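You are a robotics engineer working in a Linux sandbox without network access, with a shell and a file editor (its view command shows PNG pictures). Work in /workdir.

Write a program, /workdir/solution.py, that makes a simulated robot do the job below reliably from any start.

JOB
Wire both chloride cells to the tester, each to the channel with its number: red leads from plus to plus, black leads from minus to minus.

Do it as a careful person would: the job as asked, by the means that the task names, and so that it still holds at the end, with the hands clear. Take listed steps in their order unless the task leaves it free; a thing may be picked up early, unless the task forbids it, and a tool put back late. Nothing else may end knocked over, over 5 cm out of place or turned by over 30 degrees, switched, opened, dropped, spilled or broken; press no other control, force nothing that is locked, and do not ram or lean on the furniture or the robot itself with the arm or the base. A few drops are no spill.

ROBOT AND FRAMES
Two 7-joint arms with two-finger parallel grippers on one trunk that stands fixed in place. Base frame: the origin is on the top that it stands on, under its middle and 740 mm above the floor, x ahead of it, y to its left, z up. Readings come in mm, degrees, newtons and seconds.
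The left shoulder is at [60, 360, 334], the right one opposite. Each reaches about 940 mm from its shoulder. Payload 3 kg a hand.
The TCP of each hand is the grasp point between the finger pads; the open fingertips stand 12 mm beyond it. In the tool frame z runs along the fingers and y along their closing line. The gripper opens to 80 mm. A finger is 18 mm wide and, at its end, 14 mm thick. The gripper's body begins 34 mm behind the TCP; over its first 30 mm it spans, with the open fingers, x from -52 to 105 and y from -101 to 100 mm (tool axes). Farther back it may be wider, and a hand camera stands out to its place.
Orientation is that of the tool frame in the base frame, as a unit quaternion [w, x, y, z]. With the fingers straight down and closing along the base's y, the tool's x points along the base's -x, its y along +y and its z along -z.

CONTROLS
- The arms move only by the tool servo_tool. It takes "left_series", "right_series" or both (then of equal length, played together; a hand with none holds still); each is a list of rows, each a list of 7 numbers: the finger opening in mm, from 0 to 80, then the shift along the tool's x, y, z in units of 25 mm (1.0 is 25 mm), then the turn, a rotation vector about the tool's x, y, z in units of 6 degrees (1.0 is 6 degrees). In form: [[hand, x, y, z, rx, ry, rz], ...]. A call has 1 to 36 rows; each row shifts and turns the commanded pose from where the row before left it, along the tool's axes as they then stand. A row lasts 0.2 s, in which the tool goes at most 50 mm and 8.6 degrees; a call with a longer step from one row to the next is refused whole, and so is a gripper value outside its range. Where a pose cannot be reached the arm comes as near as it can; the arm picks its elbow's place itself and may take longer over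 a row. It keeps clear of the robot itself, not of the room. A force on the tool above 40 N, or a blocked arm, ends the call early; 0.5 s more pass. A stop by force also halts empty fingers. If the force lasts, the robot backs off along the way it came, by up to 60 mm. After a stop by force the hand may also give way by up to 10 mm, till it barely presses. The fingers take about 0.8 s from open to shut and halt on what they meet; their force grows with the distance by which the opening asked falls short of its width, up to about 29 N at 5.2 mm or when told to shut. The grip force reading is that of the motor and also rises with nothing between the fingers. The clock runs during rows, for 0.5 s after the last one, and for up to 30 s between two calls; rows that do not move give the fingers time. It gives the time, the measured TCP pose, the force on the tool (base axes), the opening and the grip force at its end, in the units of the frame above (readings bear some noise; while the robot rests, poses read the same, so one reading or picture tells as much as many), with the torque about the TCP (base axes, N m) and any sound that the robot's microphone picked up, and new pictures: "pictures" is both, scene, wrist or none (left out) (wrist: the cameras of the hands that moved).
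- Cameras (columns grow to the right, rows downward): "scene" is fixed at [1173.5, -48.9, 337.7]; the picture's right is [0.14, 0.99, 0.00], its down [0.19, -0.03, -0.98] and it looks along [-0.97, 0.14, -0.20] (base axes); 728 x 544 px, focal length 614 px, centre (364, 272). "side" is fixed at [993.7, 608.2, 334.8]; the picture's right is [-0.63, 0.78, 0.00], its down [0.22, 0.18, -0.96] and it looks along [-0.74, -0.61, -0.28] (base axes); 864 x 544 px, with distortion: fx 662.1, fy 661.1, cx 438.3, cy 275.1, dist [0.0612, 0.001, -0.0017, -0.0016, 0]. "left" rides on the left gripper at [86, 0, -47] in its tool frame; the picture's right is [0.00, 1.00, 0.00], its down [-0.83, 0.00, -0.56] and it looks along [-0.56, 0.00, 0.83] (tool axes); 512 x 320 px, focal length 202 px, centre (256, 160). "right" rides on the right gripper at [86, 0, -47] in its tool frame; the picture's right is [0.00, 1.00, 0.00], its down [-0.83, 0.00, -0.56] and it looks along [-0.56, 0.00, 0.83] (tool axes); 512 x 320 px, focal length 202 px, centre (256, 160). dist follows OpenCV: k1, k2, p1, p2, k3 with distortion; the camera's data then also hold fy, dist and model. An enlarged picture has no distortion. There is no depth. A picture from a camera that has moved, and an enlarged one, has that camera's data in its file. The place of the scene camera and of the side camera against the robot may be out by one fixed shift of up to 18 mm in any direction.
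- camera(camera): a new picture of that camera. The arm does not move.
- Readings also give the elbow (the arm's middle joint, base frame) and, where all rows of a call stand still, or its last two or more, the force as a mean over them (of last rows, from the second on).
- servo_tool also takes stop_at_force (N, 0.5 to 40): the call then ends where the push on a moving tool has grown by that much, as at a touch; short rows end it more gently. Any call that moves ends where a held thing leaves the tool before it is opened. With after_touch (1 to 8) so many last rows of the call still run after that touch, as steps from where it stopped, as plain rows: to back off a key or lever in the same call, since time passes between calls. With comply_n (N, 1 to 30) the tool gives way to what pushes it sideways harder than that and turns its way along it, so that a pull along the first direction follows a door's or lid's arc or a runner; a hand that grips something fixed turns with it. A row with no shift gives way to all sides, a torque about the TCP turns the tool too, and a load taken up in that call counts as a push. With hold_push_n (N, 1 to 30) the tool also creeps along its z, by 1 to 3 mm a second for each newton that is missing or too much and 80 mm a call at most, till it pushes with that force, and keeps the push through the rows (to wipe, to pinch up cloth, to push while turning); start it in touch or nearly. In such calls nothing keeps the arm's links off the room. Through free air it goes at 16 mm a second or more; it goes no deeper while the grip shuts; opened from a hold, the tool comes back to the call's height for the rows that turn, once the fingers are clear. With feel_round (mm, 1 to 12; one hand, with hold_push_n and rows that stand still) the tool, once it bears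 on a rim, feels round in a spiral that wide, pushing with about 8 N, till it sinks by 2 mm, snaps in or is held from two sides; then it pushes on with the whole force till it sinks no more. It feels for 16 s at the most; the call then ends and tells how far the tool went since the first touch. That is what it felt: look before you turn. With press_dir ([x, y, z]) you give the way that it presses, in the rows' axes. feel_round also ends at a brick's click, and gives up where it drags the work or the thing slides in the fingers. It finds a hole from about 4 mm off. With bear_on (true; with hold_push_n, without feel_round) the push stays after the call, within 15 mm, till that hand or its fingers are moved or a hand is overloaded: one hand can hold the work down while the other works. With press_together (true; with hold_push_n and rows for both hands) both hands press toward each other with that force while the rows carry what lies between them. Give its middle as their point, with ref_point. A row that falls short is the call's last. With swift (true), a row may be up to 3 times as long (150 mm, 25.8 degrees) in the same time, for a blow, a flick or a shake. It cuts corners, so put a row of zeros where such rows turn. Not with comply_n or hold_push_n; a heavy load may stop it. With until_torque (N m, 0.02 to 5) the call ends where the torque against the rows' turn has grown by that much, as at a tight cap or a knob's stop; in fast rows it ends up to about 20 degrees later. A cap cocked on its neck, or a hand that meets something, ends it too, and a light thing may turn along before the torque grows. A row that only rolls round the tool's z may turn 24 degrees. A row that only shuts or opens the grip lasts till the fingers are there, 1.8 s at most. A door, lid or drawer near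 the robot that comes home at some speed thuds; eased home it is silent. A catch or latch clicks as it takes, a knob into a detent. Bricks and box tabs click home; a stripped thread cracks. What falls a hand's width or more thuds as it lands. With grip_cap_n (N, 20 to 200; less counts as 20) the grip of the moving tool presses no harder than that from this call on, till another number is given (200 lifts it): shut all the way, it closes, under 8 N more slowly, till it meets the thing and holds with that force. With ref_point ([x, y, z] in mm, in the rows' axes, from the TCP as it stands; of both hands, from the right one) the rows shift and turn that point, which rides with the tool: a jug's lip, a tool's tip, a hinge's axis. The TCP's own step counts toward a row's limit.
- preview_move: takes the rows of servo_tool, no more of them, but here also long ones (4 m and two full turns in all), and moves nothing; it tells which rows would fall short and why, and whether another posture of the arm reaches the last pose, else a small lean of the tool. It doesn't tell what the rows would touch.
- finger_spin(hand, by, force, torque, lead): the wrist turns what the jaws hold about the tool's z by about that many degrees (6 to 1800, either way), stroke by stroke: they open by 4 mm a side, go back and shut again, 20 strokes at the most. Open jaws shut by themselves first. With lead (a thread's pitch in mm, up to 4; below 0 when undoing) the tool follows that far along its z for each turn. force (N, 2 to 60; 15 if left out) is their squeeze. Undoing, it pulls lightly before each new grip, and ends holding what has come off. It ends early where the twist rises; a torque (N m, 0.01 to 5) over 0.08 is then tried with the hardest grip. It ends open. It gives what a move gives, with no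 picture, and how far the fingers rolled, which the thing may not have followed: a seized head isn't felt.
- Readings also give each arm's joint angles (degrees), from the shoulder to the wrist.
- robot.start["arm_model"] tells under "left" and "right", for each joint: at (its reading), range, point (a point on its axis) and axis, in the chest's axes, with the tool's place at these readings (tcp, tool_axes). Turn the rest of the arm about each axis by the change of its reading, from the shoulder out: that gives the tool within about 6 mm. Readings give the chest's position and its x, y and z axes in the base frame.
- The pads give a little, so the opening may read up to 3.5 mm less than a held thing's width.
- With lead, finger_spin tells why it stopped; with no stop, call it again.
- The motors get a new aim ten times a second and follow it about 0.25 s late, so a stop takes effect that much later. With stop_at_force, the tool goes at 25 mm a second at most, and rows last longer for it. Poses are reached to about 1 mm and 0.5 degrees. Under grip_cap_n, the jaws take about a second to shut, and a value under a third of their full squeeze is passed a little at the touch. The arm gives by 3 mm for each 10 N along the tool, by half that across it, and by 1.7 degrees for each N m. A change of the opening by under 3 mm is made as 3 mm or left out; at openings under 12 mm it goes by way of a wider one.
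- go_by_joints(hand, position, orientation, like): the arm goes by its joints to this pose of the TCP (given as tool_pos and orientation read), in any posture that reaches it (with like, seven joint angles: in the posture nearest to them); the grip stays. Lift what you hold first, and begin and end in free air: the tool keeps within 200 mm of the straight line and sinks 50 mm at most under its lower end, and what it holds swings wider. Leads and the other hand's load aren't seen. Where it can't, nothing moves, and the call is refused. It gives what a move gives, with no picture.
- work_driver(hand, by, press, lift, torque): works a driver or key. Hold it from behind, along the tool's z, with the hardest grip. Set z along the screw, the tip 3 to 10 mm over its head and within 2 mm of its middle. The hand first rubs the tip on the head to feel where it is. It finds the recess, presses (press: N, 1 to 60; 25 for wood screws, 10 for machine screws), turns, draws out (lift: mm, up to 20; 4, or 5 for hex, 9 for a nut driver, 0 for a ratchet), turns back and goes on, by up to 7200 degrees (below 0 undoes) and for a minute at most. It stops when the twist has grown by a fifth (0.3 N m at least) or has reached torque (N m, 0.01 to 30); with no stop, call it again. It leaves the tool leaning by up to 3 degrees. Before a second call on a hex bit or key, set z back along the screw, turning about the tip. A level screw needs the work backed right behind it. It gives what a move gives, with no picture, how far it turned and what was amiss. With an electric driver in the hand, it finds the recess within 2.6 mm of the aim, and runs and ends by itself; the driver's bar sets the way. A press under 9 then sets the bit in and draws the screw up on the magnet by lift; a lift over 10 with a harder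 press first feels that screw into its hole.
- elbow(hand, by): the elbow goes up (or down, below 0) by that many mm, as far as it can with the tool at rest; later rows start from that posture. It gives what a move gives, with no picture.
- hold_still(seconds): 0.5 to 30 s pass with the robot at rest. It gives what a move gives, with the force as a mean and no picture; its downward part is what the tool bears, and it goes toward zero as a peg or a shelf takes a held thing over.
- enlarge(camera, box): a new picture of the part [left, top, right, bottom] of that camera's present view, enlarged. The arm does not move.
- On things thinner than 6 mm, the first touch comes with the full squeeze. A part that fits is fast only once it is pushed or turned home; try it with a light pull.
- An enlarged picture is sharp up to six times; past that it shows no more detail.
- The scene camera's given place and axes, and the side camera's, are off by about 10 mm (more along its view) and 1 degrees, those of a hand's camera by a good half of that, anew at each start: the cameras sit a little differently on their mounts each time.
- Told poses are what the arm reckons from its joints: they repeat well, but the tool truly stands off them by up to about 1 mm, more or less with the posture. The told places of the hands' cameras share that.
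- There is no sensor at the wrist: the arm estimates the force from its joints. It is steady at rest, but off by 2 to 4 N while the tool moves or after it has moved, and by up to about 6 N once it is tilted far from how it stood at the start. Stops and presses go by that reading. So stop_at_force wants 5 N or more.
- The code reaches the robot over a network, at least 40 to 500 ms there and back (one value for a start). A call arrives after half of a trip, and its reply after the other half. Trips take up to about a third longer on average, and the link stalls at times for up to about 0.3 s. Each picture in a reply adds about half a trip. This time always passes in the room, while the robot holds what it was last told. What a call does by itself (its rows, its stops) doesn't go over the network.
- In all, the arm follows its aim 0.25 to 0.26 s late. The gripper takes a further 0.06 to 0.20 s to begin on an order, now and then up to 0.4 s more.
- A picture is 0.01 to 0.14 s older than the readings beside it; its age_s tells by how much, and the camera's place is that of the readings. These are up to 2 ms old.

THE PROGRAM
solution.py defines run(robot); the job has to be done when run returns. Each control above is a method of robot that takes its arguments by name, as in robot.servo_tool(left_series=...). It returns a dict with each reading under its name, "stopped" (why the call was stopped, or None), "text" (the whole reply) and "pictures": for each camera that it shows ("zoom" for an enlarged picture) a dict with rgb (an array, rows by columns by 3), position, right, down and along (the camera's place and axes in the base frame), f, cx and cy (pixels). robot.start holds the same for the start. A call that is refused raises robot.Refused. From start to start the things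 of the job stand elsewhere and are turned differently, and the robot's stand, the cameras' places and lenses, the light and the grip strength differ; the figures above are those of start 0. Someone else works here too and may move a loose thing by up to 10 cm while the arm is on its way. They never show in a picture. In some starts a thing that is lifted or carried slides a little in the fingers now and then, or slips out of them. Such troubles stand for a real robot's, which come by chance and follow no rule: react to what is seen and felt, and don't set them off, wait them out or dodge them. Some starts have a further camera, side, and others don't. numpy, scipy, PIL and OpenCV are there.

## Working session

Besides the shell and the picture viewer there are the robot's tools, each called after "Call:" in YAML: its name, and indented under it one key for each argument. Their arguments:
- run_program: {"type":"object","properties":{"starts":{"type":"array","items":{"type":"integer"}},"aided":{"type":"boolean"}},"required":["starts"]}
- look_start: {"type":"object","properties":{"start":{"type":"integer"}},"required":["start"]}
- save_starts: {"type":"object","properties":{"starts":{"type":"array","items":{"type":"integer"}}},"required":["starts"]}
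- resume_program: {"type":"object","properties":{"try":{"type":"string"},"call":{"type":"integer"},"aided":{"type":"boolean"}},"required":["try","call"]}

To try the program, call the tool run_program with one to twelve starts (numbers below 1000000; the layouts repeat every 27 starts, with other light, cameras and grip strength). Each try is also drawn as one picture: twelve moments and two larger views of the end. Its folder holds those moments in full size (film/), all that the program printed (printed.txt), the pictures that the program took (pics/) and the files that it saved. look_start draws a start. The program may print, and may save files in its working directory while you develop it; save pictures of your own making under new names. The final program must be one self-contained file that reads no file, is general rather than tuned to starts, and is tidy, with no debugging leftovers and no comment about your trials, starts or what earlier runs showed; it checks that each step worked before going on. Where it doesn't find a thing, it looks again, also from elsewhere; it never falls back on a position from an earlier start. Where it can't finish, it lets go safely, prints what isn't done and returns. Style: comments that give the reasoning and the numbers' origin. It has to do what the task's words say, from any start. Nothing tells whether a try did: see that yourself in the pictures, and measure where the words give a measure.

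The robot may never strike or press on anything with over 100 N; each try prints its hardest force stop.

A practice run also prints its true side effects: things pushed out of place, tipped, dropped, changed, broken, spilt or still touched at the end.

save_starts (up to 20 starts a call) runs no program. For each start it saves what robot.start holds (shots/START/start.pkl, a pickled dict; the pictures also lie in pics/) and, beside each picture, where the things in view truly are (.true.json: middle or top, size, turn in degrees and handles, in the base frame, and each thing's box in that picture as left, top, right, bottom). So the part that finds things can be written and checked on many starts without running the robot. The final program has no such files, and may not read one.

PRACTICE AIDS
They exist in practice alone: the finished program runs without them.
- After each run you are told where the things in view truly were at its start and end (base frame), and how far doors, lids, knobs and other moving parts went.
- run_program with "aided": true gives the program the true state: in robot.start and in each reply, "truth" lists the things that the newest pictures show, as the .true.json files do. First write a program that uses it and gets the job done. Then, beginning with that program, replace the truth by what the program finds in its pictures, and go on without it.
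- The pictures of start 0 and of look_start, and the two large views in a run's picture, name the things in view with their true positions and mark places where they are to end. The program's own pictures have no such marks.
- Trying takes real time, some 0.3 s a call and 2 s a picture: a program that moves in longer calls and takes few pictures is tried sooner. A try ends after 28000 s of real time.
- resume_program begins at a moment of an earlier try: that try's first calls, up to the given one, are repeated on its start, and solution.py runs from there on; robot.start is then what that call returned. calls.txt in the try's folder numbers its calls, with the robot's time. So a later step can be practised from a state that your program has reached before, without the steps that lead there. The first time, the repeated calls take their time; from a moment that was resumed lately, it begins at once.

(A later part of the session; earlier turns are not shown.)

```bash
cd /workdir && cat src/c_leads.py && cat src/a_head.py
```

```text
# --------------------------------------------------------------------------------- leads

FLANKS, FRONT_RIM, REAR_RIM = slice(0, 60), slice(60, 72), slice(72, 80)     # of plug_outline


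def plug_outline(view, front, yaw):
    """A plug's silhouette: the flanks of body and boot, and the body's two rims."""
    axis = heading(yaw)
    camera_back = (view.position - front) @ axis
    towards = view.position - front - camera_back * axis
    distance, towards = length(towards), unit(towards)
    across = np.cross(axis, towards)
    on_boot = np.linspace(0.3, 0.85, 6)
    backs = np.r_[np.linspace(1.5, BODY - 2, 24), BODY + BOOT * on_boot]
    radii = np.r_[np.full(24, BODY_RADIUS), np.interp(on_boot, [0, 1], BOOT_RADII)][:, None]
    points, tangents, outward = [], [], []
    for side in (-1, 1):
        rim = radii / distance * towards + side * np.sqrt(1 - (radii / distance) ** 2) * across
        points.append(front + backs[:, None] * axis + radii * rim)
        tangents.append(np.tile(axis, (len(backs), 1)))
        outward.append(np.tile(side * across, (len(backs), 1)))
    # Of an end face, the far rim borders on the background if the face is in view.  Pin
    # and boot cover the middle of the rims.
    for back, way, shares in ((0.0, -1, np.linspace(0.45, 0.8, 6)), (BODY, 1, np.linspace(0.76, 0.9, 4))):
        shares = np.r_[-shares, shares][:, None]
        near = np.sign((back - camera_back) * way)
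        rim = shares * across + near * np.sqrt(1 - shares ** 2) * towards
        points.append(front + back * axis + BODY_RADIUS * rim)
        tangents.append(np.cross(axis, rim))
        outward.append(np.tile(way * axis, (len(shares), 1)))
    return view.outline(np.vstack(points), np.vstack(tangents), np.vstack(outward))


def colour_at(view, plug):
    """The colour of the plug's body, or None if nothing dark or red is there."""
    pixels = view.project(np.array([plug.at(back) for back in np.linspace(3, 15, 7)]))
    flanks = view.project(np.array([plug.at(4.0) + side * heading(plug.yaw + 90) for side in (-12, 12)]))
    r, g, _ = (np.median(sample(channel, pixels)) for channel in cv2.split(view.rgb / 255))
    if excess(r, g) > 0.2:
        return "red"
    return "black" if g < 0.85 * sample(view.rgb[..., 1] / 255, flanks).max() else None


def fit_plug(view, plug, slack):
    """The plug as this picture shows it within slack mm at the same height, or None."""
    height = plug.front[2]
    reach = max(slack * view.f / length(plug.front - view.position), 4.0)
    # The middle, not the front, is fitted, so that place and yaw are independent.
    def placed(values):
        return np.array([*values[:2], height]) - BODY / 2 * heading(values[2]), values[2]

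    values, misses = fit_edges(lambda v: [plug_outline(view, *placed(v))], [*plug.at(BODY / 2)[:2], plug.yaw],
                               [slack, slack, 3 * slack], [reach, reach * 0.7, reach / 2, reach / 3, 3, 2.5])
    fitted = Plug(plug.colour, *placed(values))
    matched = np.abs(misses) < 1.5
    flanks, rim = matched[FLANKS].mean(), matched[FRONT_RIM].mean()
    return fitted if flanks > 0.45 and rim > 0.3 and colour_at(view, fitted) == plug.colour else None


def fit_held(view, plug):
    """The front of a held plug, or None.  The pads keep its yaw and hide all but 12 mm of it."""
    free = np.r_[0:10, 30:40, FRONT_RIM]

    def outlines(values):
        _, pixels, normals = plug_outline(view, np.array([*values, plug.front[2]]), plug.yaw)
        return [(view, pixels[free], normals[free])]

    millimetre = view.f / length(plug.front - view.position)
    for back in (0.0, -4.0, 4.0):        # pads that turn a plug into line also shift it along itself
        values, misses = fit_edges(outlines, plug.at(back)[:2], [4, 4], millimetre * np.array([5, 3, 2, 1, 0.6]))
        matched = np.abs(misses) < 0.4 * millimetre
        if min(matched[:20].mean(), matched[20:].mean()) > 0.4:
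            return np.array([*values, plug.front[2]])
    return None


def gap_at(view, seated):
    """How far the plug in a socket stands proud of the pose seated, or None if none is there.

    The front rim is lost against the disc of the same colour, so the rear rim is sought.
    """
    gaps = np.arange(-3.0, PIN, 0.25)
    contrasts = []
    for gap in gaps:
        _, pixels, normals = plug_outline(view, seated.at(gap), seated.yaw)
        step = 0.8 * view.f / length(seated.front - view.position) * normals[REAR_RIM]
        inside, outside = (sample(view.light, pixels[REAR_RIM] + way * step) for way in (-1, 1))
        contrasts.append(np.mean((outside - inside) / (outside + inside + 0.01)))
    gap = float(gaps[np.argmax(contrasts)])
    there = colour_at(view, Plug(seated.colour, seated.at(gap + 12), seated.yaw)) == seated.colour
    return gap if there and max(contrasts) > 0.15 else None


class BenchMap:
    """Pictures laid flat on the bench, a millimetre to a pixel, as red and black ink."""
    LEVEL = 5.0              # between the axes of a lying cord and a lying plug
    ORIGIN = np.array([130.0, -760.0])
    SIZE = (640, 1520)       # all that the hands can reach in front of the arms' bases
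    STEP = 5.0               # of a traced cord

    def __init__(self):
        self.views = []
        self.detail, self.seen = np.zeros((2, *self.SIZE), np.float32)
        self.ink = dict(zip(COLOURS, np.zeros((2, *self.SIZE), np.float32)))

    @staticmethod
    def detail_of(view, points):
        """Pixels to the millimetre, less for a slanting ray, which shows cords too thick."""
        return view.f * view.position[2] ** 2 / length(points - view.position) ** 3

    def add(self, view, hidden):
        """Take over what this picture shows best; hidden lists convex solids by their corners."""
        points = grid(*(o + np.arange(n) + 0.5 for o, n in zip(self.ORIGIN, self.SIZE)), [self.LEVEL])
        points = points.reshape(*self.SIZE, 3)
        pixels = view.project(points)
        free = np.ones(view.rgb.shape[:2], np.uint8)
        for corners in hidden:
            hull = cv2.convexHull(view.project(corners).clip(-5000, 5000).astype(np.int32))
            cv2.fillConvexPoly(free, hull, 0)
        detail = self.detail_of(view, points) * sample(free, pixels, 0) * view.shows(pixels, 1)
        sharp = cv2.GaussianBlur(view.balanced(), (0, 0), 0.5 * view.f / view.position[2])
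        flat = cv2.remap(sharp, (pixels - 0.5).astype(np.float32), None, cv2.INTER_CUBIC,
                         borderMode=cv2.BORDER_REPLICATE)
        # Closing with a square wider than two plugs leaves the bare bench and its broad shadows.
        bare = cv2.morphologyEx(cv2.GaussianBlur(flat[..., 1], (0, 0), 2), cv2.MORPH_CLOSE, np.ones((33, 33)))
        r, g, _ = cv2.split(flat / np.maximum(bare, 0.15)[..., None])
        # Against the bench, red has an excess of 0.5, black a green of 0.3 and shadow of 0.75.
        inks = {"red": ramp(excess(r, g), 0.12, 0.34), "black": ramp(g, 0.72, 0.52) * ramp(excess(r, g), 0.16, 0.08)}
        better = detail > self.detail
        for colour, ink in inks.items():     # closing fills the streak of gloss on a plug
            self.ink[colour][better] = cv2.morphologyEx(ink, cv2.MORPH_CLOSE, np.ones((3, 3)))[better]
        self.detail[better], self.seen[better] = detail[better], 1
        self.views.append(view)

    def value(self, image, points):
        return sample(image, (points[..., :2] - self.ORIGIN)[..., ::-1])

    def cover(self, image, point, yaw, backs, sides):
        """The square millimetres that an image covers of a rectangle along a plug."""
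        points = point[:2] + grid(np.arange(*backs), np.arange(*sides)) @ turn("z", yaw)[:2, :2].T
        return float(self.value(image, points).sum())

    def foreign(self, plug):
        """An image of all that lies about, except this plug and the first half of its cord."""
        def draw(points, value, width):
            pixels = np.int32(np.array(points)[:, :2] - self.ORIGIN)[:, ::-1]
            cv2.polylines(image, [pixels], False, value, width)

        image = np.minimum(sum(self.ink.values()), 1)
        draw([plug.at(-PIN), plug.at(0)], 0.0, 6)
        draw([plug.at(0), plug.at(BODY + BOOT)], 0.0, 17)
        draw(self.follow(plug)[0][0], 0.0, 10)
        for other in itertools.chain(*map(self.plugs, COLOURS)):     # bright pins leave no ink
            if length(other.front - plug.front) > 8:
                draw([other.at(0), other.at(-PIN)], 1.0, 4)
        return image

    def plugs(self, colour):
        """The lying plugs of this colour, the clearest first."""
        ink = self.ink[colour]
        # Points as (behind the body's middle, sideways), with the ink due there and a weight:
        # both halves of the body and the boot are inked; beside them and ahead nothing is.
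        parts = ((grid([-12, -8, -4, 0], [-4.5, 0, 4.5]), 1, 2), (grid([0, 4, 8, 12], [-4.5, 0, 4.5]), 1, 2),
                 (grid([18, 22, 26, 30], [0]), 1, 1), (grid(np.arange(-12, 13, 6), [-11, 11]), 0, 1.5),
                 (grid([24, 28], [-7, 7]), 0, 0.7), (grid([-19, -22], [-5, 5]), 0, 1),
                 (grid([-38, -42, -46], [-2, 0, 2]), 0, 0.7))
        whole = cv2.erode(self.seen, np.ones((15, 15)))
        middles = np.argwhere((cv2.blur(ink, (9, 9)) * whole)[::2, ::2] > 0.55) * 2 + self.ORIGIN + 0.5
        yaws = np.arange(-180, 180, 6)
        scores = np.zeros((len(middles), len(yaws)))
        for (column, yaw), (points, due, weight) in itertools.product(enumerate(yaws), parts):
            places = middles[:, None] + points @ turn("z", yaw)[:2, :2].T
            fits = (1 - np.abs(self.value(ink, places) - due)) * (0.5 + 0.5 * self.value(self.seen, places))
            scores[:, column] += weight * fits.mean(1) / sum(part[2] for part in parts)
        plugs = []
        for row in np.argsort(-scores.max(1)):
            yaw, score = float(yaws[scores[row].argmax()]), scores[row].max()
            plug = Plug(colour, np.array([*middles[row], BODY_RADIUS]) - BODY / 2 * heading(yaw), yaw, score)
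            if score > 0.76 and all(length(plug.at(b) - other.at(a)) > 10 for other in plugs
                                    for a in (5, 15, 25, 35) for b in (10, 20)):
                plugs.append(plug)
        return plugs

    def follow(self, plug):
        """Beam search along the first half of a plug's cord: paths, end headings and costs."""
        # A seated plug is above the bench and shows on the map where the ray through it lands.
        view = max(self.views, key=lambda v: self.detail_of(v, plug.at(BODY) * [1, 1, 0]))
        boot, beyond = (view.at_height(view.project(plug.at(BODY + BOOT + d)), self.LEVEL) for d in (0, 5))
        bends = np.array([-20, -11, -5, 0, 5, 11, 20])
        paths, yaws, costs = boot[None, None, :2], np.array([yaw_of(beyond - boot)]), np.zeros(1)
        ink = cv2.GaussianBlur(self.ink[plug.colour], (0, 0), 1.0)
        for _ in range(round(CORD / 2 / self.STEP)):
            parents = np.repeat(np.arange(len(yaws)), len(bends))
            bend = np.tile(bends, len(yaws))
            yaws = yaws[parents] + bend
            ends = paths[parents, -1] + self.STEP * np.c_[np.cos(np.radians(yaws)), np.sin(np.radians(yaws))]
            blank = 1 - np.minimum(1.8 * self.value(ink, ends), 1)
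            # A hidden stretch is neither for nor against a path.
            costs = costs[parents] + np.where(self.value(self.seen, ends) > 0.5, blank, 0.3) + (bend / 35) ** 2
            order = np.argsort(costs)
            cells = np.c_[ends / 2.5, yaws / 10][order].round().astype(int) @ [1 << 24, 1 << 12, 1]
            keep = order[np.sort(np.unique(cells, return_index=True)[1])[:700]]
            paths = np.concatenate([paths[parents[keep]], ends[keep, None]], 1)
            yaws, costs = yaws[keep], costs[keep]
        return paths, yaws, costs

    def pairs(self, plugs):
        """Which of these plugs (of one colour) share a cord, as pairs of indices.

        Two traced halves are one cord if they meet head on.  The cost counts steps without
        ink: a cord in full view has under 10, two strange halves have 30 and more.
        """
        halves = [self.follow(plug) for plug in plugs]
        joins = []
        for i, j in itertools.combinations(range(len(plugs)), 2):
            (paths_a, yaws_a, costs_a), (paths_b, yaws_b, costs_b) = halves[i], halves[j]
            gap = paths_b[None, :, -1] - paths_a[:, None, -1]
            ahead = np.c_[np.cos(np.radians(yaws_a)), np.sin(np.radians(yaws_a))][:, None]
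            along = np.sum(gap * ahead, -1)
            aside = length(gap - along[..., None] * ahead)
            kink = wrap(yaws_b[None] - yaws_a[:, None] + 180)
            misfit = np.sqrt((along / 10) ** 2 + (aside / 5) ** 2 + (kink / 20) ** 2)
            joins.append((float(np.min(costs_a[:, None] + costs_b[None] + misfit)), i, j))
        self.joins = sorted(joins)
        pairs = []
        for cost, i, j in sorted(joins):
            if cost < 19 and not any({i, j} & set(pair) for pair in pairs):
                pairs.append((i, j))
        return pairs
"""Wire two chloride cells to the channels of the tester with four banana leads.

The sockets face away from the robot and lie only 45 mm above the bench, so a plug is
picked with the hand leaning back by 40 degrees and is pushed in with the same lean: the
hand's body then stays in front of the housing and its camera passes over the top.
Everything is found with the hand cameras, whose mounts are first calibrated on the
tester, which is bolted down.

Units are mm, degrees and newtons, in the base frame.  The yaw of a housing is the
direction in which its sockets face, and the yaw of a plug points from its pin to its
cord, so that a seated plug has the yaw of its housing.
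"""
import itertools
from dataclasses import dataclass

import cv2
import numpy as np
from scipy.ndimage import map_coordinates
from scipy.spatial.transform import Rotation

UP = np.array([0.0, 0.0, 1.0])
COLOURS = ("black", "red")

# The parts' dimensions, measured by triangulation from calibrated hand camera pictures.
SOCKET_Z = 45.0
DISC_RADIUS = 12.3           # the coloured disc round a socket
PIN = 18.0                   # a plug: pin, cylindrical body, conical boot, then the cord
BODY = 30.0
BOOT = 10.0
BODY_RADIUS = 6.5
BOOT_RADII = (4.45, 3.05)
CORD = 335.0                 # from boot to boot


@dataclass(frozen=True)
class Build:
    """The shape of a housing; sideways measures count from the middle of its face."""
    half_width: float
    depth: float
    height: float
    sockets: tuple           # minus (black) and plus (red) alternate
    label_at: float          # two blue labels, this far to either side
    label_half: float
    label_z: tuple
    digit_at: float          # the number's place, from the middle of its label
    digit_height: float


TESTER = Build(135.0, 110.0, 125.0, (-99.0, -37.0, 37.0, 99.0), 68.0, 50.0, (81.8, 101.7), 39.6, 11.7)
CELL = Build(70.0, 130.0, 130.0, (-47.5, 47.5), 47.5, 22.5, (98.8, 116.8), 15.4, 8.2)


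class Trouble(Exception):
    """A step did not work; the caller looks again and tries anew."""


def turn(axis, degrees):
    return Rotation.from_euler(axis, degrees, degrees=True).as_matrix()


def heading(yaw):
    return np.array([np.cos(np.radians(yaw)), np.sin(np.radians(yaw)), 0.0])


def yaw_of(vector):
    return float(np.degrees(np.arctan2(vector[1], vector[0])))


def wrap(degrees):
    return (degrees + 180.0) % 360.0 - 180.0


def length(vectors):
    return np.linalg.norm(vectors, axis=-1)


def unit(vectors):
    return vectors / np.maximum(length(vectors), 1e-9)[..., None]


def grid(*axes):
    """All combinations of the given coordinates, one point to a row."""
    return np.stack(np.meshgrid(*axes, indexing="ij"), -1).reshape(-1, len(axes)).astype(float)


def corners(low, high):
    return grid(*zip(low, high))


class Housing:
    """The tester or a cell.  Its pose is (x, y, yaw) of the foot of its face's middle."""

    def __init__(self, build, pose):
        self.build = build
        self.pose = np.array(pose, float)

    @property
    def yaw(self):
        return float(self.pose[2])

    @property
    def middle(self):
        return self.place([-self.build.depth / 2, 0.0, 0.0])

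    def place(self, local):
        """From (out of the face, sideways, up) to the base frame."""
        c, s = heading(self.yaw)[:2]
        return np.asarray(local, float) @ [[c, s, 0], [-s, c, 0], [0, 0, 1]] + [*self.pose[:2], 0]

    def local(self, points):
        c, s = heading(self.yaw)[:2]
        return (np.asarray(points, float) - [*self.pose[:2], 0]) @ [[c, -s, 0], [s, c, 0], [0, 0, 1]]

    def socket(self, index):
        return self.place([0.0, self.build.sockets[index], SOCKET_Z])

    def blocks(self):
        """The solid as boxes (low corner, high corner) in its own frame."""
        b = self.build
        shell = ([-b.depth, -b.half_width, 0], [0, b.half_width, b.height])
        if b is TESTER:
            return [shell, ([-95, -160, 0], [-15, 160, 26])]                # with its brackets
        return [shell, ([-122, -78, 8], [-8, 78, 122]), ([-74, -57, 0], [-56, 57, 145])]  # nuts, caps


@dataclass
class Plug:
    colour: str
    front: np.ndarray        # the middle of the body's front face, where the pin begins
    yaw: float
    score: float = 1.0

    def at(self, back):
        """The point on the axis so far behind the front face."""
        return self.front + back * heading(self.yaw)
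```

```bash
cd /workdir && cat src/d_motion.py && cat dev/hooks.py && cat tmp/lg.sh tmp/ll.sh; ls runs | tail -15
```

```text
# -------------------------------------------------------------------------------- motion

# A lying plug can be taken with up to 45 degrees of lean before the hand's body meets the
# bench, and the camera clears the housings at a socket from 30 degrees on.
LEAN = 40.0
TRAVEL_Z = 74.0              # the TCP's height at which fingers and plug pass over seated plugs
CAMERA = np.array([86.0, 0.0, -47.0])        # in the tool frame; close enough to aim with
CAMERA_TILT = 34.0           # the line of sight from the tool's z, toward the fingers


@dataclass
class Pose:
    """A hand pose.  At yaw 0 the fingers close along y, and a lean points them at the robot."""
    position: np.ndarray
    yaw: float
    lean: float = LEAN

    @classmethod
    def with_camera_at(cls, position, yaw, lean):
        pose = cls(np.array(position, float), yaw, lean)
        return pose.moved(-pose.axes @ CAMERA)

    @classmethod
    def pinching(cls, point, yaw, lean=LEAN):
        """With the fingertips' lowest edge on the bench at this point."""
        pose = cls(np.array([*point[:2], 0.0]), yaw, lean)
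        return pose.moved(-pose.axes @ [-9.0 if lean > 0 else 0.0, 0.0, 12.0])

    @property
    def axes(self):
        return turn("z", self.yaw) @ turn("y", self.lean) @ np.diag([-1.0, 1.0, -1.0])

    def place(self, local):
        return self.position + np.asarray(local) @ self.axes.T

    def moved(self, shift):
        return Pose(self.position + shift, self.yaw, self.lean)

    def backed(self, distance):
        """Drawn back along the fingers."""
        return self.moved(-distance * self.axes[:, 2])

    def raised_to(self, z):
        return self.moved(UP * max(z - self.position[2], 0.0))

    def steps_to(self, goal, step, angle=7.0):
        shift, yaw, lean = goal.position - self.position, goal.yaw - self.yaw, goal.lean - self.lean
        count = int(np.ceil(max(length(shift) / step, np.hypot(yaw, lean) / angle, 1)))
        return [Pose(self.position + k * shift, self.yaw + k * yaw, self.lean + k * lean)
                for k in np.arange(1, count + 1) / count]


def surface(low, high):
    """Points on the faces of a box, at most 12 mm apart."""
    points = grid(*(np.linspace(a, b, int(np.ceil(abs(b - a) / 12)) + 1) for a, b in zip(low, high)))
    return points[np.any(np.isclose(points, low) | np.isclose(points, high), 1)]


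# Boxes round the hand in the tool frame, within the given span: the body's narrow and wide
# part, the box on its back, the camera with its bracket, and the wrist.
HAND = np.vstack([surface(*box) for box in (
    ([-21, -102, -60], [21, 102, -34]), ([-31, -102, -105], [31, 102, -60]), ([-54, -18, -84], [-31, 18, -46]),
    ([68, -24, -85], [105, 24, -52]), ([31, -24, -110], [85, 24, -80]), ([-55, -55, -210], [55, 55, -105]))])
FINGER = np.vstack([surface([-9, 0, -10], [9, 14, 12]), surface([-10, 0, -34], [10, 27, -10])])


def hand_points(opening):
    finger = FINGER + [0, opening / 2, 0]
    return np.vstack([HAND, finger, finger * [1, -1, 1]])


def clearance(points, obstacles):
    """The least distance from these points to any (housing, boxes in its frame)."""
    least = np.inf
    for housing, boxes in obstacles:
        local = housing.local(points)
        for low, high in boxes:
            least = min(least, length(np.maximum(np.maximum(low - local, local - high), 0)).min())
    return least


class Arm:
    """One arm with its camera; side is 1 for the left and -1 for the right."""

    def __init__(self, robot, name, side):
        self.robot, self.name, self.side = robot, name, side
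        self.reading = robot.start
        self.mount = np.zeros(6)
        self.opening = 80.0
        self.parking = Pose(np.array([430.0, side * 560.0, 290.0]), 0.0)

    def read(self, quantity):
        return np.array(self.reading[f"{self.name}_{quantity}"], float)

    @property
    def axes(self):
        return Rotation.from_quat(np.roll(self.read("orientation"), -1)).as_matrix()

    @property
    def pose(self):
        x, y, z = self.axes.T
        return Pose(self.read("tool_pos"), wrap(yaw_of(y) - 90), float(np.degrees(np.arctan2(x[2], -z[2]))))

    @property
    def width(self):
        return float(self.read("gripper_width"))

    def spare_reach(self, pose):
        """How far inside the arm's range a pose lies.

        From the arm model: the last joint's axis is 207 mm behind the TCP and 88 mm beside
        the wrist's centre, which can be 260 to 700 mm from the shoulder.
        """
        arm = pose.place(np.array([0, 0, -207.0])) - [60, self.side * 360, 334]
        along = arm @ pose.axes[:, 2]
        distance = np.hypot(along, np.sqrt(arm @ arm - along ** 2) - 88)
        return min(700 - distance, distance - 260)

    def call(self, control, **arguments):
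        try:
            return control(**arguments)
        except self.robot.Refused as refusal:
            raise Trouble(f"a call was refused: {refusal}") from refusal

    def play(self, rows, force=None, **options):
        """Rows of shift and turn, ended by a rise in force; tells why they were stopped, if they were."""
        if force:
            options["stop_at_force"] = force
        series = [[self.opening, *map(float, row)] for row in rows]
        self.reading = self.call(self.robot.servo_tool, **{f"{self.name}_series": series}, **options)
        return self.reading["stopped"]

    def rows_through(self, goals, step):
        """Rows from the measured pose, so that what the last move fell short is made good."""
        pose, axes, rows = self.pose, self.axes, []
        for goal in goals:
            for following in pose.steps_to(goal, step):
                rows.append([*(following.position - pose.position) @ axes / 25,
                             *Rotation.from_matrix(axes.T @ following.axes).as_rotvec(degrees=True) / 6])
                pose, axes = following, following.axes
        return rows

    def move(self, *goals, step=40.0, force=None):
        """Through free air, step mm to a row."""
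        rows = self.rows_through(goals, step)
        for first in range(0, len(rows), 36):
            stopped = self.play(rows[first:first + 36], force)
            if stopped:
                raise Trouble(f"the {self.name} hand was stopped: {stopped}")
        if length(self.pose.position - goals[-1].position) > 12:
            raise Trouble(f"the {self.name} hand fell short of its goal")

    def settle(self, goal):
        """Go to a pose close by and make good what friction in the joints holds back."""
        for _ in range(3):
            if self.play(self.rows_through([goal], 10.0) + [[0] * 6]):
                raise Trouble(f"the {self.name} hand met something")
            if length(self.pose.position - goal.position) < 0.6:
                break

    def nudge(self, shift, step, force=None):
        """Shift the commanded pose, which keeps up a push; true if a force ended the move."""
        count = int(np.clip(np.ceil(length(shift) / step), 1, 36))
        return bool(self.play([[*shift @ self.axes / 25 / count, 0, 0, 0]] * count, force))

    def twist(self, axis, point, degrees):
        """Five times to and fro about an axis through a point in the tool frame."""
        turns = np.diff([0, 1, 0, -1] * 5 + [0]) * degrees / 6
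        self.play([[0, 0, 0, *k * axis @ self.axes] for k in turns], ref_point=[float(v) for v in point])

    def heard(self, sound):
        return sound in str(self.reading.get("heard"))

    def grip(self, opening):
        self.opening = float(opening)
        self.play([[0] * 6] * 3)

    def look(self, at=None, zoom=1.0):
        """A picture, enlarged round a point if one is given."""
        if at is None:
            return View(self.call(self.robot.camera, camera=self.name)["pictures"][self.name], self.mount)
        picture = self.robot.start["pictures"][self.name]
        size = np.array(picture["rgb"].shape[1::-1])
        right, down, along = (self.axes @ turn("y", -CAMERA_TILT) @ turn("z", 90)).T
        ray = at - self.pose.position - self.axes @ (CAMERA + turn("y", -CAMERA_TILT) @ turn("z", 90) @ self.mount[:3])
        half = size / 2 / zoom
        middle = np.clip(size / 2 + picture["f"] * np.array([ray @ right, ray @ down]) / (ray @ along), half, size - half)
        box = [int(v) for v in (*(middle - half), *(middle + half))]
        return View(self.call(self.robot.enlarge, camera=self.name, box=box)["pictures"]["zoom"], self.mount)

    def finger_shadows(self):
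        """Solids that safely cover the fingers, to mask them in a picture."""
        inner = self.width / 2
        return [self.pose.place(corners([-12, side * (inner - 4), -34], [12, side * (inner + 30), 15])) for side in (-1, 1)]


# ---- development hooks
import pickle, sys, time as _time, builtins
np.set_printoptions(suppress=True, precision=1, linewidth=250)
_n = [0]; _t = [0.0]; _calls = [0]
_log = open('log.txt', 'w', buffering=1)
def note(*a): builtins.print(f'{_t[0]:6.1f} c{_calls[0]} v{_n[0]}', *a, file=_log)
def print(*a): builtins.print(*a); note('##', *a)
_call = Arm.call
def _call2(self, control, **k):
    try: r = _call(self, control, **k)
    except Trouble as e: note('   REFUSED', e); raise
    _calls[0] += 1
    if 'time_s' in r and f'{self.name}_tool_pos' in r:
        _t[0] = r['time_s']; old = self.reading; self.reading = r; p = self.pose
        f = sys._getframe(1); names = []
        while f and len(names) < 4: names.append(f.f_code.co_name); f = f.f_back
        note('    ', self.name[0], '<'.join(n for n in names if n not in ('play', 'wrapped')), len(k.get(self.name + '_series', [])), p.position, f'y{p.yaw:.1f} l{p.lean:.1f} w{self.width} F', self.read('contact_force'), r.get('stopped') or '', r.get('heard') or '')
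        self.reading = old
    return r
Arm.call = _call2
_look = Arm.look
def _look2(self, at=None, zoom=1.0):
    v = _look(self, at, zoom); _n[0] += 1
    tag = sys._getframe(1).f_code.co_name
    pickle.dump(dict(rgb=v.rgb.astype(np.uint8), f=v.f, cx=v.centre[0], cy=v.centre[1], position=v.told[0], right=v.told[1][:, 0], down=v.told[1][:, 1], along=v.told[1][:, 2],
                     mount=self.mount.copy(), tool=self.pose.position, axes=self.axes, width=self.width, time=self.reading['time_s'], at=at,
                     housings=[(h.build is TESTER, h.pose.copy()) for h in _job[0].housings] if _job else None), open(f'v{_n[0]:03d}_{tag}.pkl', 'wb'))
    return v
Arm.look = _look2
_job = []
def _show(x):
    if isinstance(x, Plug): return f'Plug({x.colour[0]} {x.front[:2]} {x.yaw:.0f} s{x.score:.2f})'
    if isinstance(x, Pose): return f'Pose({x.position} y{x.yaw:.0f} l{x.lean:.0f})'
    if isinstance(x, Port): return x.name
    if isinstance(x, Wire): return 'Wire(' + x.ports[0].name + ')'
    if isinstance(x, Housing): return f'H{x.pose}'
    if isinstance(x, (list, tuple)): return '[' + ', '.join(map(_show, x)) + ']'
    if isinstance(x, BenchMap): return 'map' + str([round(j[0]) for j in getattr(x, 'joins', [])[:4]])
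    if isinstance(x, (float, np.floating)): return f'{x:.1f}'
    if isinstance(x, View): return 'view'
    if isinstance(x, Arm): return x.name
    if callable(x): return ''
    return str(x)
def _wrap(cls, name):
    fn = getattr(cls, name) if cls else globals()[name]
    def wrapped(*a, **k):
        if cls and not _job: _job.append(a[0])
        shown = _show(a[1:] if cls else a)
        try: r = fn(*a, **k)
        except Trouble as e: note(name, shown, '!!', e); raise
        note(name, shown, '->', _show(r)); return r
    wrapped.__name__ = name
    if cls: setattr(cls, name, wrapped)
    else: globals()[name] = wrapped
for _name in 'survey find_cell drag relocate find_lead plug_grip tug_grip pinch free_place tug hover_look follow_housing line_up find_hole push_home inspect lay_back confirm push_again draw_out in_the_way put_back work'.split():
    if hasattr(Job, _name): _wrap(Job, _name)
for _name in 'fit_held calibrate'.split(): _wrap(None, _name)
_le = Job.loose_ends
def _le2(self, bench, wire):
    r = _le(self, bench, wire)
    im = np.full((*bench.SIZE, 3), 255.); im -= bench.ink['black'][..., None] * 255; im -= bench.ink['red'][..., None] * [255, 255, 0]
    im = (im.clip(0, 255) * (.8 + .2 * bench.seen[..., None])).astype(np.uint8)
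    P = lambda x: tuple(int(v) for v in (x[:2] - bench.ORIGIN)[::-1])
    for p in r: cv2.arrowedLine(im, P(p.at(30)), P(p.at(-18)), (255, 120, 0), 2)
    c = np.flatnonzero(bench.seen.any(0))
    cv2.imwrite(f'm{_n[0]:03d}.png', im[60:560, c[0]:c[-1]])
    note('loose_ends', _show([bench, wire, r]))
    return r
Job.loose_ends = _le2
#!/bin/bash
# high-level log of a run: lg.sh run [from] [to]
grep -E -v '^ *[0-9.]+ c[0-9]+ v[0-9]+      [lr] ' runs/$1/log.txt | awk -v a=${2:-0} -v b=${3:-99999} '$1>=a && $1<=b' | grep -v -E 'plug_grip|fit_held' | cut -c1-${4:-170}
#!/bin/bash
awk -v a=${2:-0} -v b=${3:-99999} '$1>=a && $1<=b' runs/$1/log.txt | sed -e 's/stopped in row \([0-9]*\) ([a-z]* hand): the force on the tool/STOP\1/' -e 's/changed by as much.*//' -e 's/(the readings.*//' | cut -c1-${4:-170}
019_start7
019_start8
019_start9
020_start10
020_start15
020_start18
020_start19
020_start28
020_start29
020_start30
020_start31
020_start32
020_start34
020_start36
020_start6
```

```bash
cd /workdir && tmp/lg.sh 020_start29 0 9999 150 | grep -v -E 'loose_ends|follow_housing|in_the_way.*None' | head -120; ls runs/020_start29 | head -20; ls runs/020_start29/film
```

```text
  18.6 c12 v5 calibrate [[view, view, view, view], H[311.4 -56.8   0. ]] -> [[ 7.4  1.4  4.7 -0.2  0.  -0.3], H[315.6 -49.3  -0.2]]
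  22.9 c16 v7 find_cell [-1] -> [H[ 306.9 -318.6    1. ], view]
  36.4 c25 v11 calibrate [[view, view, view, view], H[315.6 -49.3  -0.2]] -> [[ 1.2 -3.9 -5.8 -0.1 -0.3  0.4], H[315.6 -50.8  -0.2]]
  41.2 c29 v13 find_cell [1] -> [H[319.1 198.3 -18.8], view]
  41.2 c29 v13 survey [] -> None
  63.5 c40 v18 relocate [H[ 306.9 -318.6    1. ]] -> None
  65.7 c42 v19 find_lead [Wire(cell 1 minus)] -> [map[2], [Plug(b [ 447.5 -431. ] 30 s1.00), Plug(b [ 379.5 -329. ] 30 s0.99)]]
  68.8 c44 v20 hover_look [map[2], Plug(b [ 447.5 -431. ] 30 s1.00)] -> [Plug(b [ 448.3 -431.7] 32 s1.00), True]
  74.7 c47 v20 pinch [Pose([ 469.3 -418.5   15. ] y32 l40), [10.4, 13.6]] -> None
  84.0 c51 v22 line_up [cell 1 minus, [14.   0.2 22.7]] -> [14.   0.  22.7]
  89.2 c55 v22 find_hole [cell 1 minus, [14.   0.  22.7]] -> None
 102.0 c61 v22 push_home [cell 1 minus, [14.   0.  22.7]] -> True
 106.3 c66 v24 inspect [cell 1 minus] -> -1.2
 106.3 c66 v24 confirm [cell 1 minus] -> None
 108.7 c68 v25 find_lead [Wire(cell 1 minus)] -> [map[4], [Plug(b [ 380.4 -326.3] 36 s0.98)]]
 108.7 c68 v25 in_the_way [map[4], Wire(cell 1 minus)] -> [Plug(r [ 459.5 -193. ] 30 s1.00), Wire(cell 1 plus)]
 111.8 c70 v26 find_lead [Wire(cell 1 plus)] -> [map[3], [Plug(r [ 459.5 -193. ] 30 s1.00), Plug(r [411.5 -87. ] 30 s1.00)]]
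 115.1 c72 v27 hover_look [map[3], Plug(r [ 459.5 -193. ] 30 s1.00)] -> [Plug(r [ 458.4 -192.8] 28 s1.00), True]
 120.5 c75 v27 pinch [Pose([ 480.3 -181.1   15. ] y28 l40), [10.4, 13.6]] -> None
 131.0 c79 v29 line_up [cell 1 plus, [13.1  0.1 22.3]] -> [13.3 -0.2 22.4]
 134.3 c81 v29 find_hole [cell 1 plus, [13.3 -0.2 22.4]] -> None
 146.3 c86 v29 push_home [cell 1 plus, [13.3 -0.2 22.4]] -> True
 150.8 c91 v31 inspect [cell 1 plus] -> -1.0
 150.8 c91 v31 confirm [cell 1 plus] -> None
 153.5 c93 v32 find_lead [Wire(cell 1 minus)] -> [map[4, 34, 35], [Plug(b [ 378.4 -326.3] 36 s1.00)]]
 156.8 c95 v33 hover_look [map[4, 34, 35], Plug(b [ 378.4 -326.3] 36 s1.00)] -> [Plug(b [ 381.3 -324.4] 36 s1.00), True]
 162.4 c98 v33 pinch [Pose([ 401.3 -309.7   15. ] y36 l40), [10.4, 13.6]] -> None
 174.2 c102 v35 line_up [channel 1 minus, [13.2 -0.2 22.7]] -> [13.7  0.3 23.2]
 177.5 c104 v35 find_hole [channel 1 minus, [13.7  0.3 23.2]] -> None
 190.4 c110 v35 push_home [channel 1 minus, [13.7  0.3 23.2]] -> True
 194.7 c115 v37 inspect [channel 1 minus] -> -1.0
 194.7 c115 v37 confirm [channel 1 minus] -> None
 196.9 c117 v38 relocate [H[ 306.8 -318.5    1. ]] -> None
 199.0 c119 v39 find_lead [Wire(cell 1 plus)] -> [map[5], [Plug(r [386.2 -56.9] -18 s0.97)]]
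 202.0 c121 v40 hover_look [map[5], Plug(r [386.2 -56.9] -18 s0.97)] -> [Plug(r [386.7 -56. ] -22 s1.00), True]
 202.0 c121 v40 tug_grip [map[5], Plug(r [386.7 -56. ] -22 s1.00)] -> [Pose([ 497.1 -124.7   14.4] y-83 l20), 140.0, 0, [  18.7 -156.9    0. ]]
 202.0 c121 v40 free_place [map[5], Wire(cell 1 plus), [420.  -86.4], 140.0, -0.0, 20.0] -> Pose([ 531.6 -114.4   14.4] y-0 l20)
 210.1 c124 v40 pinch [Pose([ 497.1 -124.7   14.4] y-83 l20), [2, 25]] -> None
 233.8 c129 v40 tug [map[5], Wire(cell 1 plus), Plug(r [386.7 -56. ] -22 s1.00)] -> None
 235.9 c131 v41 find_lead [Wire(cell 1 plus)] -> [map[5, 36, 38], [Plug(r [ 448.4 -158.7] -36 s1.00)]]
 235.9 c131 v41 in_the_way [map[5, 36, 38], Wire(cell 1 plus)] -> [Plug(b [ 446.5 -134.4] -48 s0.93), Wire(channel 2 minus)]
 239.7 c133 v42 relocate [H[319.1 198.3 -18.8]] -> None
 252.8 c141 v43 relocate [H[326.6 209.6 -10.8]] -> None
 252.8 c141 v43 drag [H[318.8 200.1 -18.7], H[325.3 210.   -9.7]] -> None
 255.6 c143 v44 find_lead [Wire(channel 2 minus)] -> [map[], [Plug(b [479.4 -29.5] -42 s0.99), Plug(b [ 447.7 -133.4] -54 s0.96)]]
 259.2 c145 v45 hover_look [map[], Plug(b [479.4 -29.5] -42 s0.99)] -> [Plug(b [480.8 -28.5] -43 s1.00), True]
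 265.3 c148 v45 pinch [Pose([498.9 -45.5  15. ] y-43 l40), [10.4, 13.6]] -> None
 279.4 c152 v47 line_up [cell 2 minus, [13.7  0.4 22.8]] -> [13.3  0.2 22.4]
 282.7 c154 v47 find_hole [cell 2 minus, [13.3  0.2 22.4]] -> None
 291.0 c159 v47 push_home [cell 2 minus, [13.3  0.2 22.4]] -> True
 295.5 c164 v49 inspect [cell 2 minus] -> 0.5
 295.5 c164 v49 confirm [cell 2 minus] -> None
 299.0 c166 v50 find_lead [Wire(cell 1 plus)] -> [map[5], [Plug(r [ 377.9 -165.8] 72 s0.99)]]
 299.0 c166 v50 in_the_way [map[5], Wire(cell 1 plus)] -> [Plug(b [ 351.7 -169.6] 54 s0.98), Wire(channel 2 minus)]
 302.2 c168 v51 find_lead [Wire(channel 2 minus)] -> [map[], [Plug(b [ 349.7 -173.6] 54 s0.94)]]
 305.6 c170 v52 hover_look [map[], Plug(b [ 349.7 -173.6] 54 s0.94)] -> [Plug(b [ 359.  -168.5] 60 s0.97), True]
 305.6 c170 v52 tug_grip [map[], Plug(b [ 359.  -168.5] 60 s0.97)] -> [Pose([429.5 -43.8  14.4] y79 l20), 150.0, 0, [ 31.5 154.8   0. ]]
 305.6 c170 v52 free_place [map[], Wire(channel 2 minus), [420.  -12.4], 150.0, 0.0, 20.0] -> Pose([513.6 -12.4  14.4] y0 l20)
 315.5 c173 v52 pinch [Pose([429.5 -43.8  14.4] y79 l20), [2, 25]] -> None
 330.1 c178 v52 tug [map[], Wire(channel 2 minus), Plug(b [ 359.  -168.5] 60 s0.97)] -> None
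 332.5 c180 v53 find_lead [Wire(cell 1 plus)] -> [map[5], [Plug(r [340.2 -76.1] 18 s0.96)]]
 332.5 c180 v53 in_the_way [map[5], Wire(cell 1 plus)] -> [Plug(b [329.5 -57.5] 0 s0.86), Wire(channel 2 minus)]
 356.6 c192 v58 find_lead [Wire(channel 2 minus)] -> [map[], [Plug(b [329.5 -59.5] 0 s0.89)]]
 360.4 c194 v59 hover_look [map[], Plug(b [329.5 -59.5] 0 s0.89)] -> [Plug(b [332.7 -58.5] -8 s1.00), True]
 360.4 c194 v59 tug_grip [map[], Plug(b [332.7 -58.5] -8 s1.00)] -> [Pose([383.3 -62.4  15. ] y31 l40), 50.0, 0, [64.   1.4  0. ]]
 360.4 c194 v59 free_place [map[], Wire(channel 2 minus), [420.  -12.4], 50.0, 0.0, 40.0] -> Pose([432.8   1.6  15. ] y0 l40)
 366.9 c197 v59 pinch [Pose([383.3 -62.4  15. ] y31 l40), [2, 25]] -> None
 382.0 c202 v59 tug [map[], Wire(channel 2 minus), Plug(b [332.7 -58.5] -8 s1.00)] -> None
 384.4 c204 v60 find_lead [Wire(cell 1 plus)] -> [map[5], [Plug(r [346.8 -51.6] 24 s0.98)]]
 387.4 c206 v61 hover_look [map[5], Plug(r [346.8 -51.6] 24 s0.98)] -> [Plug(r [348.8 -53.6] 24 s0.98), True]
 387.4 c206 v61 tug_grip [map[5], Plug(r [348.8 -53.6] 24 s0.98)] -> [Pose([395.8 -33.3  15. ] y24 l40), 50.0, 0, [58.5 26.   0. ]]
 387.4 c206 v61 free_place [map[5], Wire(cell 1 plus), [420.  -86.4], 50.0, 0.0, 40.0] -> Pose([ 432.8 -100.4   15. ] y0 l40)
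 393.1 c209 v61 pinch [Pose([395.8 -33.3  15. ] y24 l40), [2, 25]] -> None
 409.9 c214 v61 tug [map[5], Wire(cell 1 plus), Plug(r [348.8 -53.6] 24 s0.98)] -> None
 412.3 c216 v62 find_lead [Wire(cell 1 plus)] -> [map[5], [Plug(r [ 396.5 -122.6] 48 s1.00)]]
 412.3 c216 v62 in_the_way [map[5], Wire(cell 1 plus)] -> [Plug(b [ 374.2 -104.1] 18 s0.96), Wire(channel 2 minus)]
 415.3 c218 v63 find_lead [Wire(channel 2 minus)] -> [map[], [Plug(b [ 376.2 -104.1] 18 s0.96)]]
 418.5 c220 v64 hover_look [map[], Plug(b [ 376.2 -104.1] 18 s0.96)] -> [Plug(b [ 377.5 -102.9] 13 s1.00), True]
 418.5 c220 v64 tug_grip [map[], Plug(b [ 377.5 -102.9] 13 s1.00)] -> [Pose([430.7 -86.3  14.4] y30 l20), 60.0, 0, [55.2 32.4  0. ]]
 418.5 c220 v64 free_place [map[], Wire(channel 2 minus), [420.  -12.4], 60.0, 0.0, 20.0] -> Pose([465.6   1.6  14.4] y0 l20)
 424.8 c223 v64 pinch [Pose([430.7 -86.3  14.4] y30 l20), [2, 25]] -> None
 439.8 c228 v64 tug [map[], Wire(channel 2 minus), Plug(b [ 377.5 -102.9] 13 s1.00)] -> None
 442.2 c230 v65 find_lead [Wire(cell 1 plus)] -> [map[5], [Plug(r [400.8 -59.6] 24 s1.00)]]
 445.2 c232 v66 hover_look [map[5], Plug(r [400.8 -59.6] 24 s1.00)] -> [Plug(r [399.8 -63.4] 27 s1.00), True]
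 445.2 c232 v66 tug_grip [map[5], Plug(r [399.8 -63.4] 27 s1.00)] -> [Pose([440.6 -41.5  14.4] y10 l20), 50.0, 0, [58.1 26.9  0. ]]
 445.2 c232 v66 free_place [map[5], Wire(cell 1 plus), [420.  -86.4], 50.0, 0.0, 20.0] -> Pose([ 455.6 -100.4   14.4] y0 l20)
 451.4 c235 v66 pinch [Pose([440.6 -41.5  14.4] y10 l20), [2, 25]] -> None
 468.1 c240 v66 tug [map[5], Wire(cell 1 plus), Plug(r [399.8 -63.4] 27 s1.00)] -> None
 470.3 c242 v67 find_lead [Wire(cell 1 plus)] -> [map[5], [Plug(r [ 425.7 -127.6] 54 s1.00)]]
 470.3 c242 v67 in_the_way [map[5], Wire(cell 1 plus)] -> [Plug(b [ 400.2 -108.1] 18 s0.95), Wire(channel 2 minus)]
 473.4 c244 v68 find_lead [Wire(channel 2 minus)] -> [map[], [Plug(b [ 400.2 -110.1] 18 s0.96)]]
 476.5 c246 v69 hover_look [map[], Plug(b [ 400.2 -110.1] 18 s0.96)] -> [Plug(b [ 405.5 -110.5] 16 s1.00), True]
 476.5 c246 v69 tug_grip [map[], Plug(b [ 405.5 -110.5] 16 s1.00)] -> [Pose([456.  -88.8  14.4] y35 l20), 60.0, 0, [52.6 36.5  0. ]]
 476.5 c246 v69 free_place [map[], Wire(channel 2 minus), [420.  -12.4], 60.0, 0.0, 20.0] -> Pose([465.6 -12.4  14.4] y0 l20)
 482.9 c249 v69 pinch [Pose([456.  -88.8  14.4] y35 l20), [2, 25]] -> None
 498.5 c254 v69 tug [map[], Wire(channel 2 minus), Plug(b [ 405.5 -110.5] 16 s1.00)] -> None
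 498.5 c254 v69 ## connect: the red lead does not come to lie well
 501.1 c256 v70 relocate [H[ 307.  -318.7    1. ]] -> None
 503.2 c258 v71 find_lead [Wire(cell 1 plus)] -> [map[4], [Plug(r [411.6 -29.1] 6 s0.99)]]
 506.2 c260 v72 hover_look [map[4], Plug(r [411.6 -29.1] 6 s0.99)] -> [Plug(r [409.7 -28.3] 0 s1.00), True]
 506.2 c260 v72 tug_grip [map[4], Plug(r [409.7 -28.3] 0 s1.00)] -> [Pose([465.5 -25.8  14.4] y6 l20), 60.0, 0, [63.7  6.4  0. ]]
 506.2 c260 v72 free_place [map[4], Wire(cell 1 plus), [420.  -86.4], 60.0, 0.0, 20.0] -> Pose([465.6 -86.4  14.4] y0 l20)
 512.2 c263 v72 pinch [Pose([465.5 -25.8  14.4] y6 l20), [2, 25]] -> None
 528.9 c268 v72 tug [map[4], Wire(cell 1 plus), Plug(r [409.7 -28.3] 0 s1.00)] -> None
 531.0 c270 v73 find_lead [Wire(cell 1 plus)] -> [map[6], [Plug(r [ 425.4 -113.5] 42 s1.00)]]
 531.0 c270 v73 in_the_way [map[6], Wire(cell 1 plus)] -> [Plug(b [407.5 -85.5] 0 s0.91), Wire(channel 2 minus)]
 554.5 c282 v78 find_lead [Wire(channel 2 minus)] -> [map[], [Plug(b [441.5 -87.5] -180 s0.92)]]
 558.7 c284 v79 hover_look [map[], Plug(b [441.5 -87.5] -180 s0.92)] -> [Plug(b [410.3 -89.2] 1 s1.00), True]
 558.7 c284 v79 tug_grip [map[], Plug(b [410.3 -89.2] 1 s1.00)] -> [Pose([464.2 -80.9  14.4] y25 l20), 60.0, 0, [58.1 26.9  0. ]]
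 558.7 c284 v79 free_place [map[], Wire(channel 2 minus), [420.  -12.4], 60.0, 0.0, 20.0] -> Pose([479.6 -12.4  14.4] y0 l20)
 566.9 c287 v79 pinch [Pose([464.2 -80.9  14.4] y25 l20), [2, 25]] -> None
 582.1 c292 v79 tug [map[], Wire(channel 2 minus), Plug(b [410.3 -89.2] 1 s1.00)] -> None
 584.5 c294 v80 find_lead [Wire(cell 1 plus)] -> [map[6], [Plug(r [420.4 -64.3] 36 s1.00)]]
 587.4 c296 v81 hover_look [map[6], Plug(r [420.4 -64.3] 36 s1.00)] -> [Plug(r [420.8 -64.5] 36 s1.00), True]
 587.4 c296 v81 tug_grip [map[6], Plug(r [420.8 -64.5] 36 s1.00)] -> [Pose([424.6 -63.1  14.4] y51 l20), 8, 0, [0. 0. 0.]]
 587.4 c296 v81 free_place [map[6], Wire(cell 1 plus), [420.8 -86.4], 8, 0.0, 20.0] -> Pose([ 511.6 -142.4   14.4] y0 l20)
 593.4 c299 v81 pinch [Pose([424.6 -63.1  14.4] y51 l20), [2, 25]] -> None
 606.5 c303 v81 tug [map[6], Wire(cell 1 plus), Plug(r [420.8 -64.5] 36 s1.00)] -> None
 608.4 c305 v82 find_lead [Wire(cell 1 plus)] -> [map[8, 8, 12], [Plug(r [497.9 -89.2] -72 s0.85)]]
 611.9 c307 v83 hover_look [map[8, 8, 12], Plug(r [497.9 -89.2] -72 s0.85)] -> [Plug(r [497.9 -91.2] -72 s0.83), False]
calls.txt
film
film.png
log.txt
m019.png
m025.png
m026.png
m032.png
m039.png
m041.png
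m044.png
m050.png
m051.png
m053.png
m054.png
m058.png
m060.png
m062.png
m063.png
m065.png
00_0s.png
01_39s.png
02_96s.png
03_146s.png
04_256s.png
05_367s.png
06_581s.png
07_802s.png
08_993s.png
09_1163s.png
10_1435s.png
11_1636s.png
```

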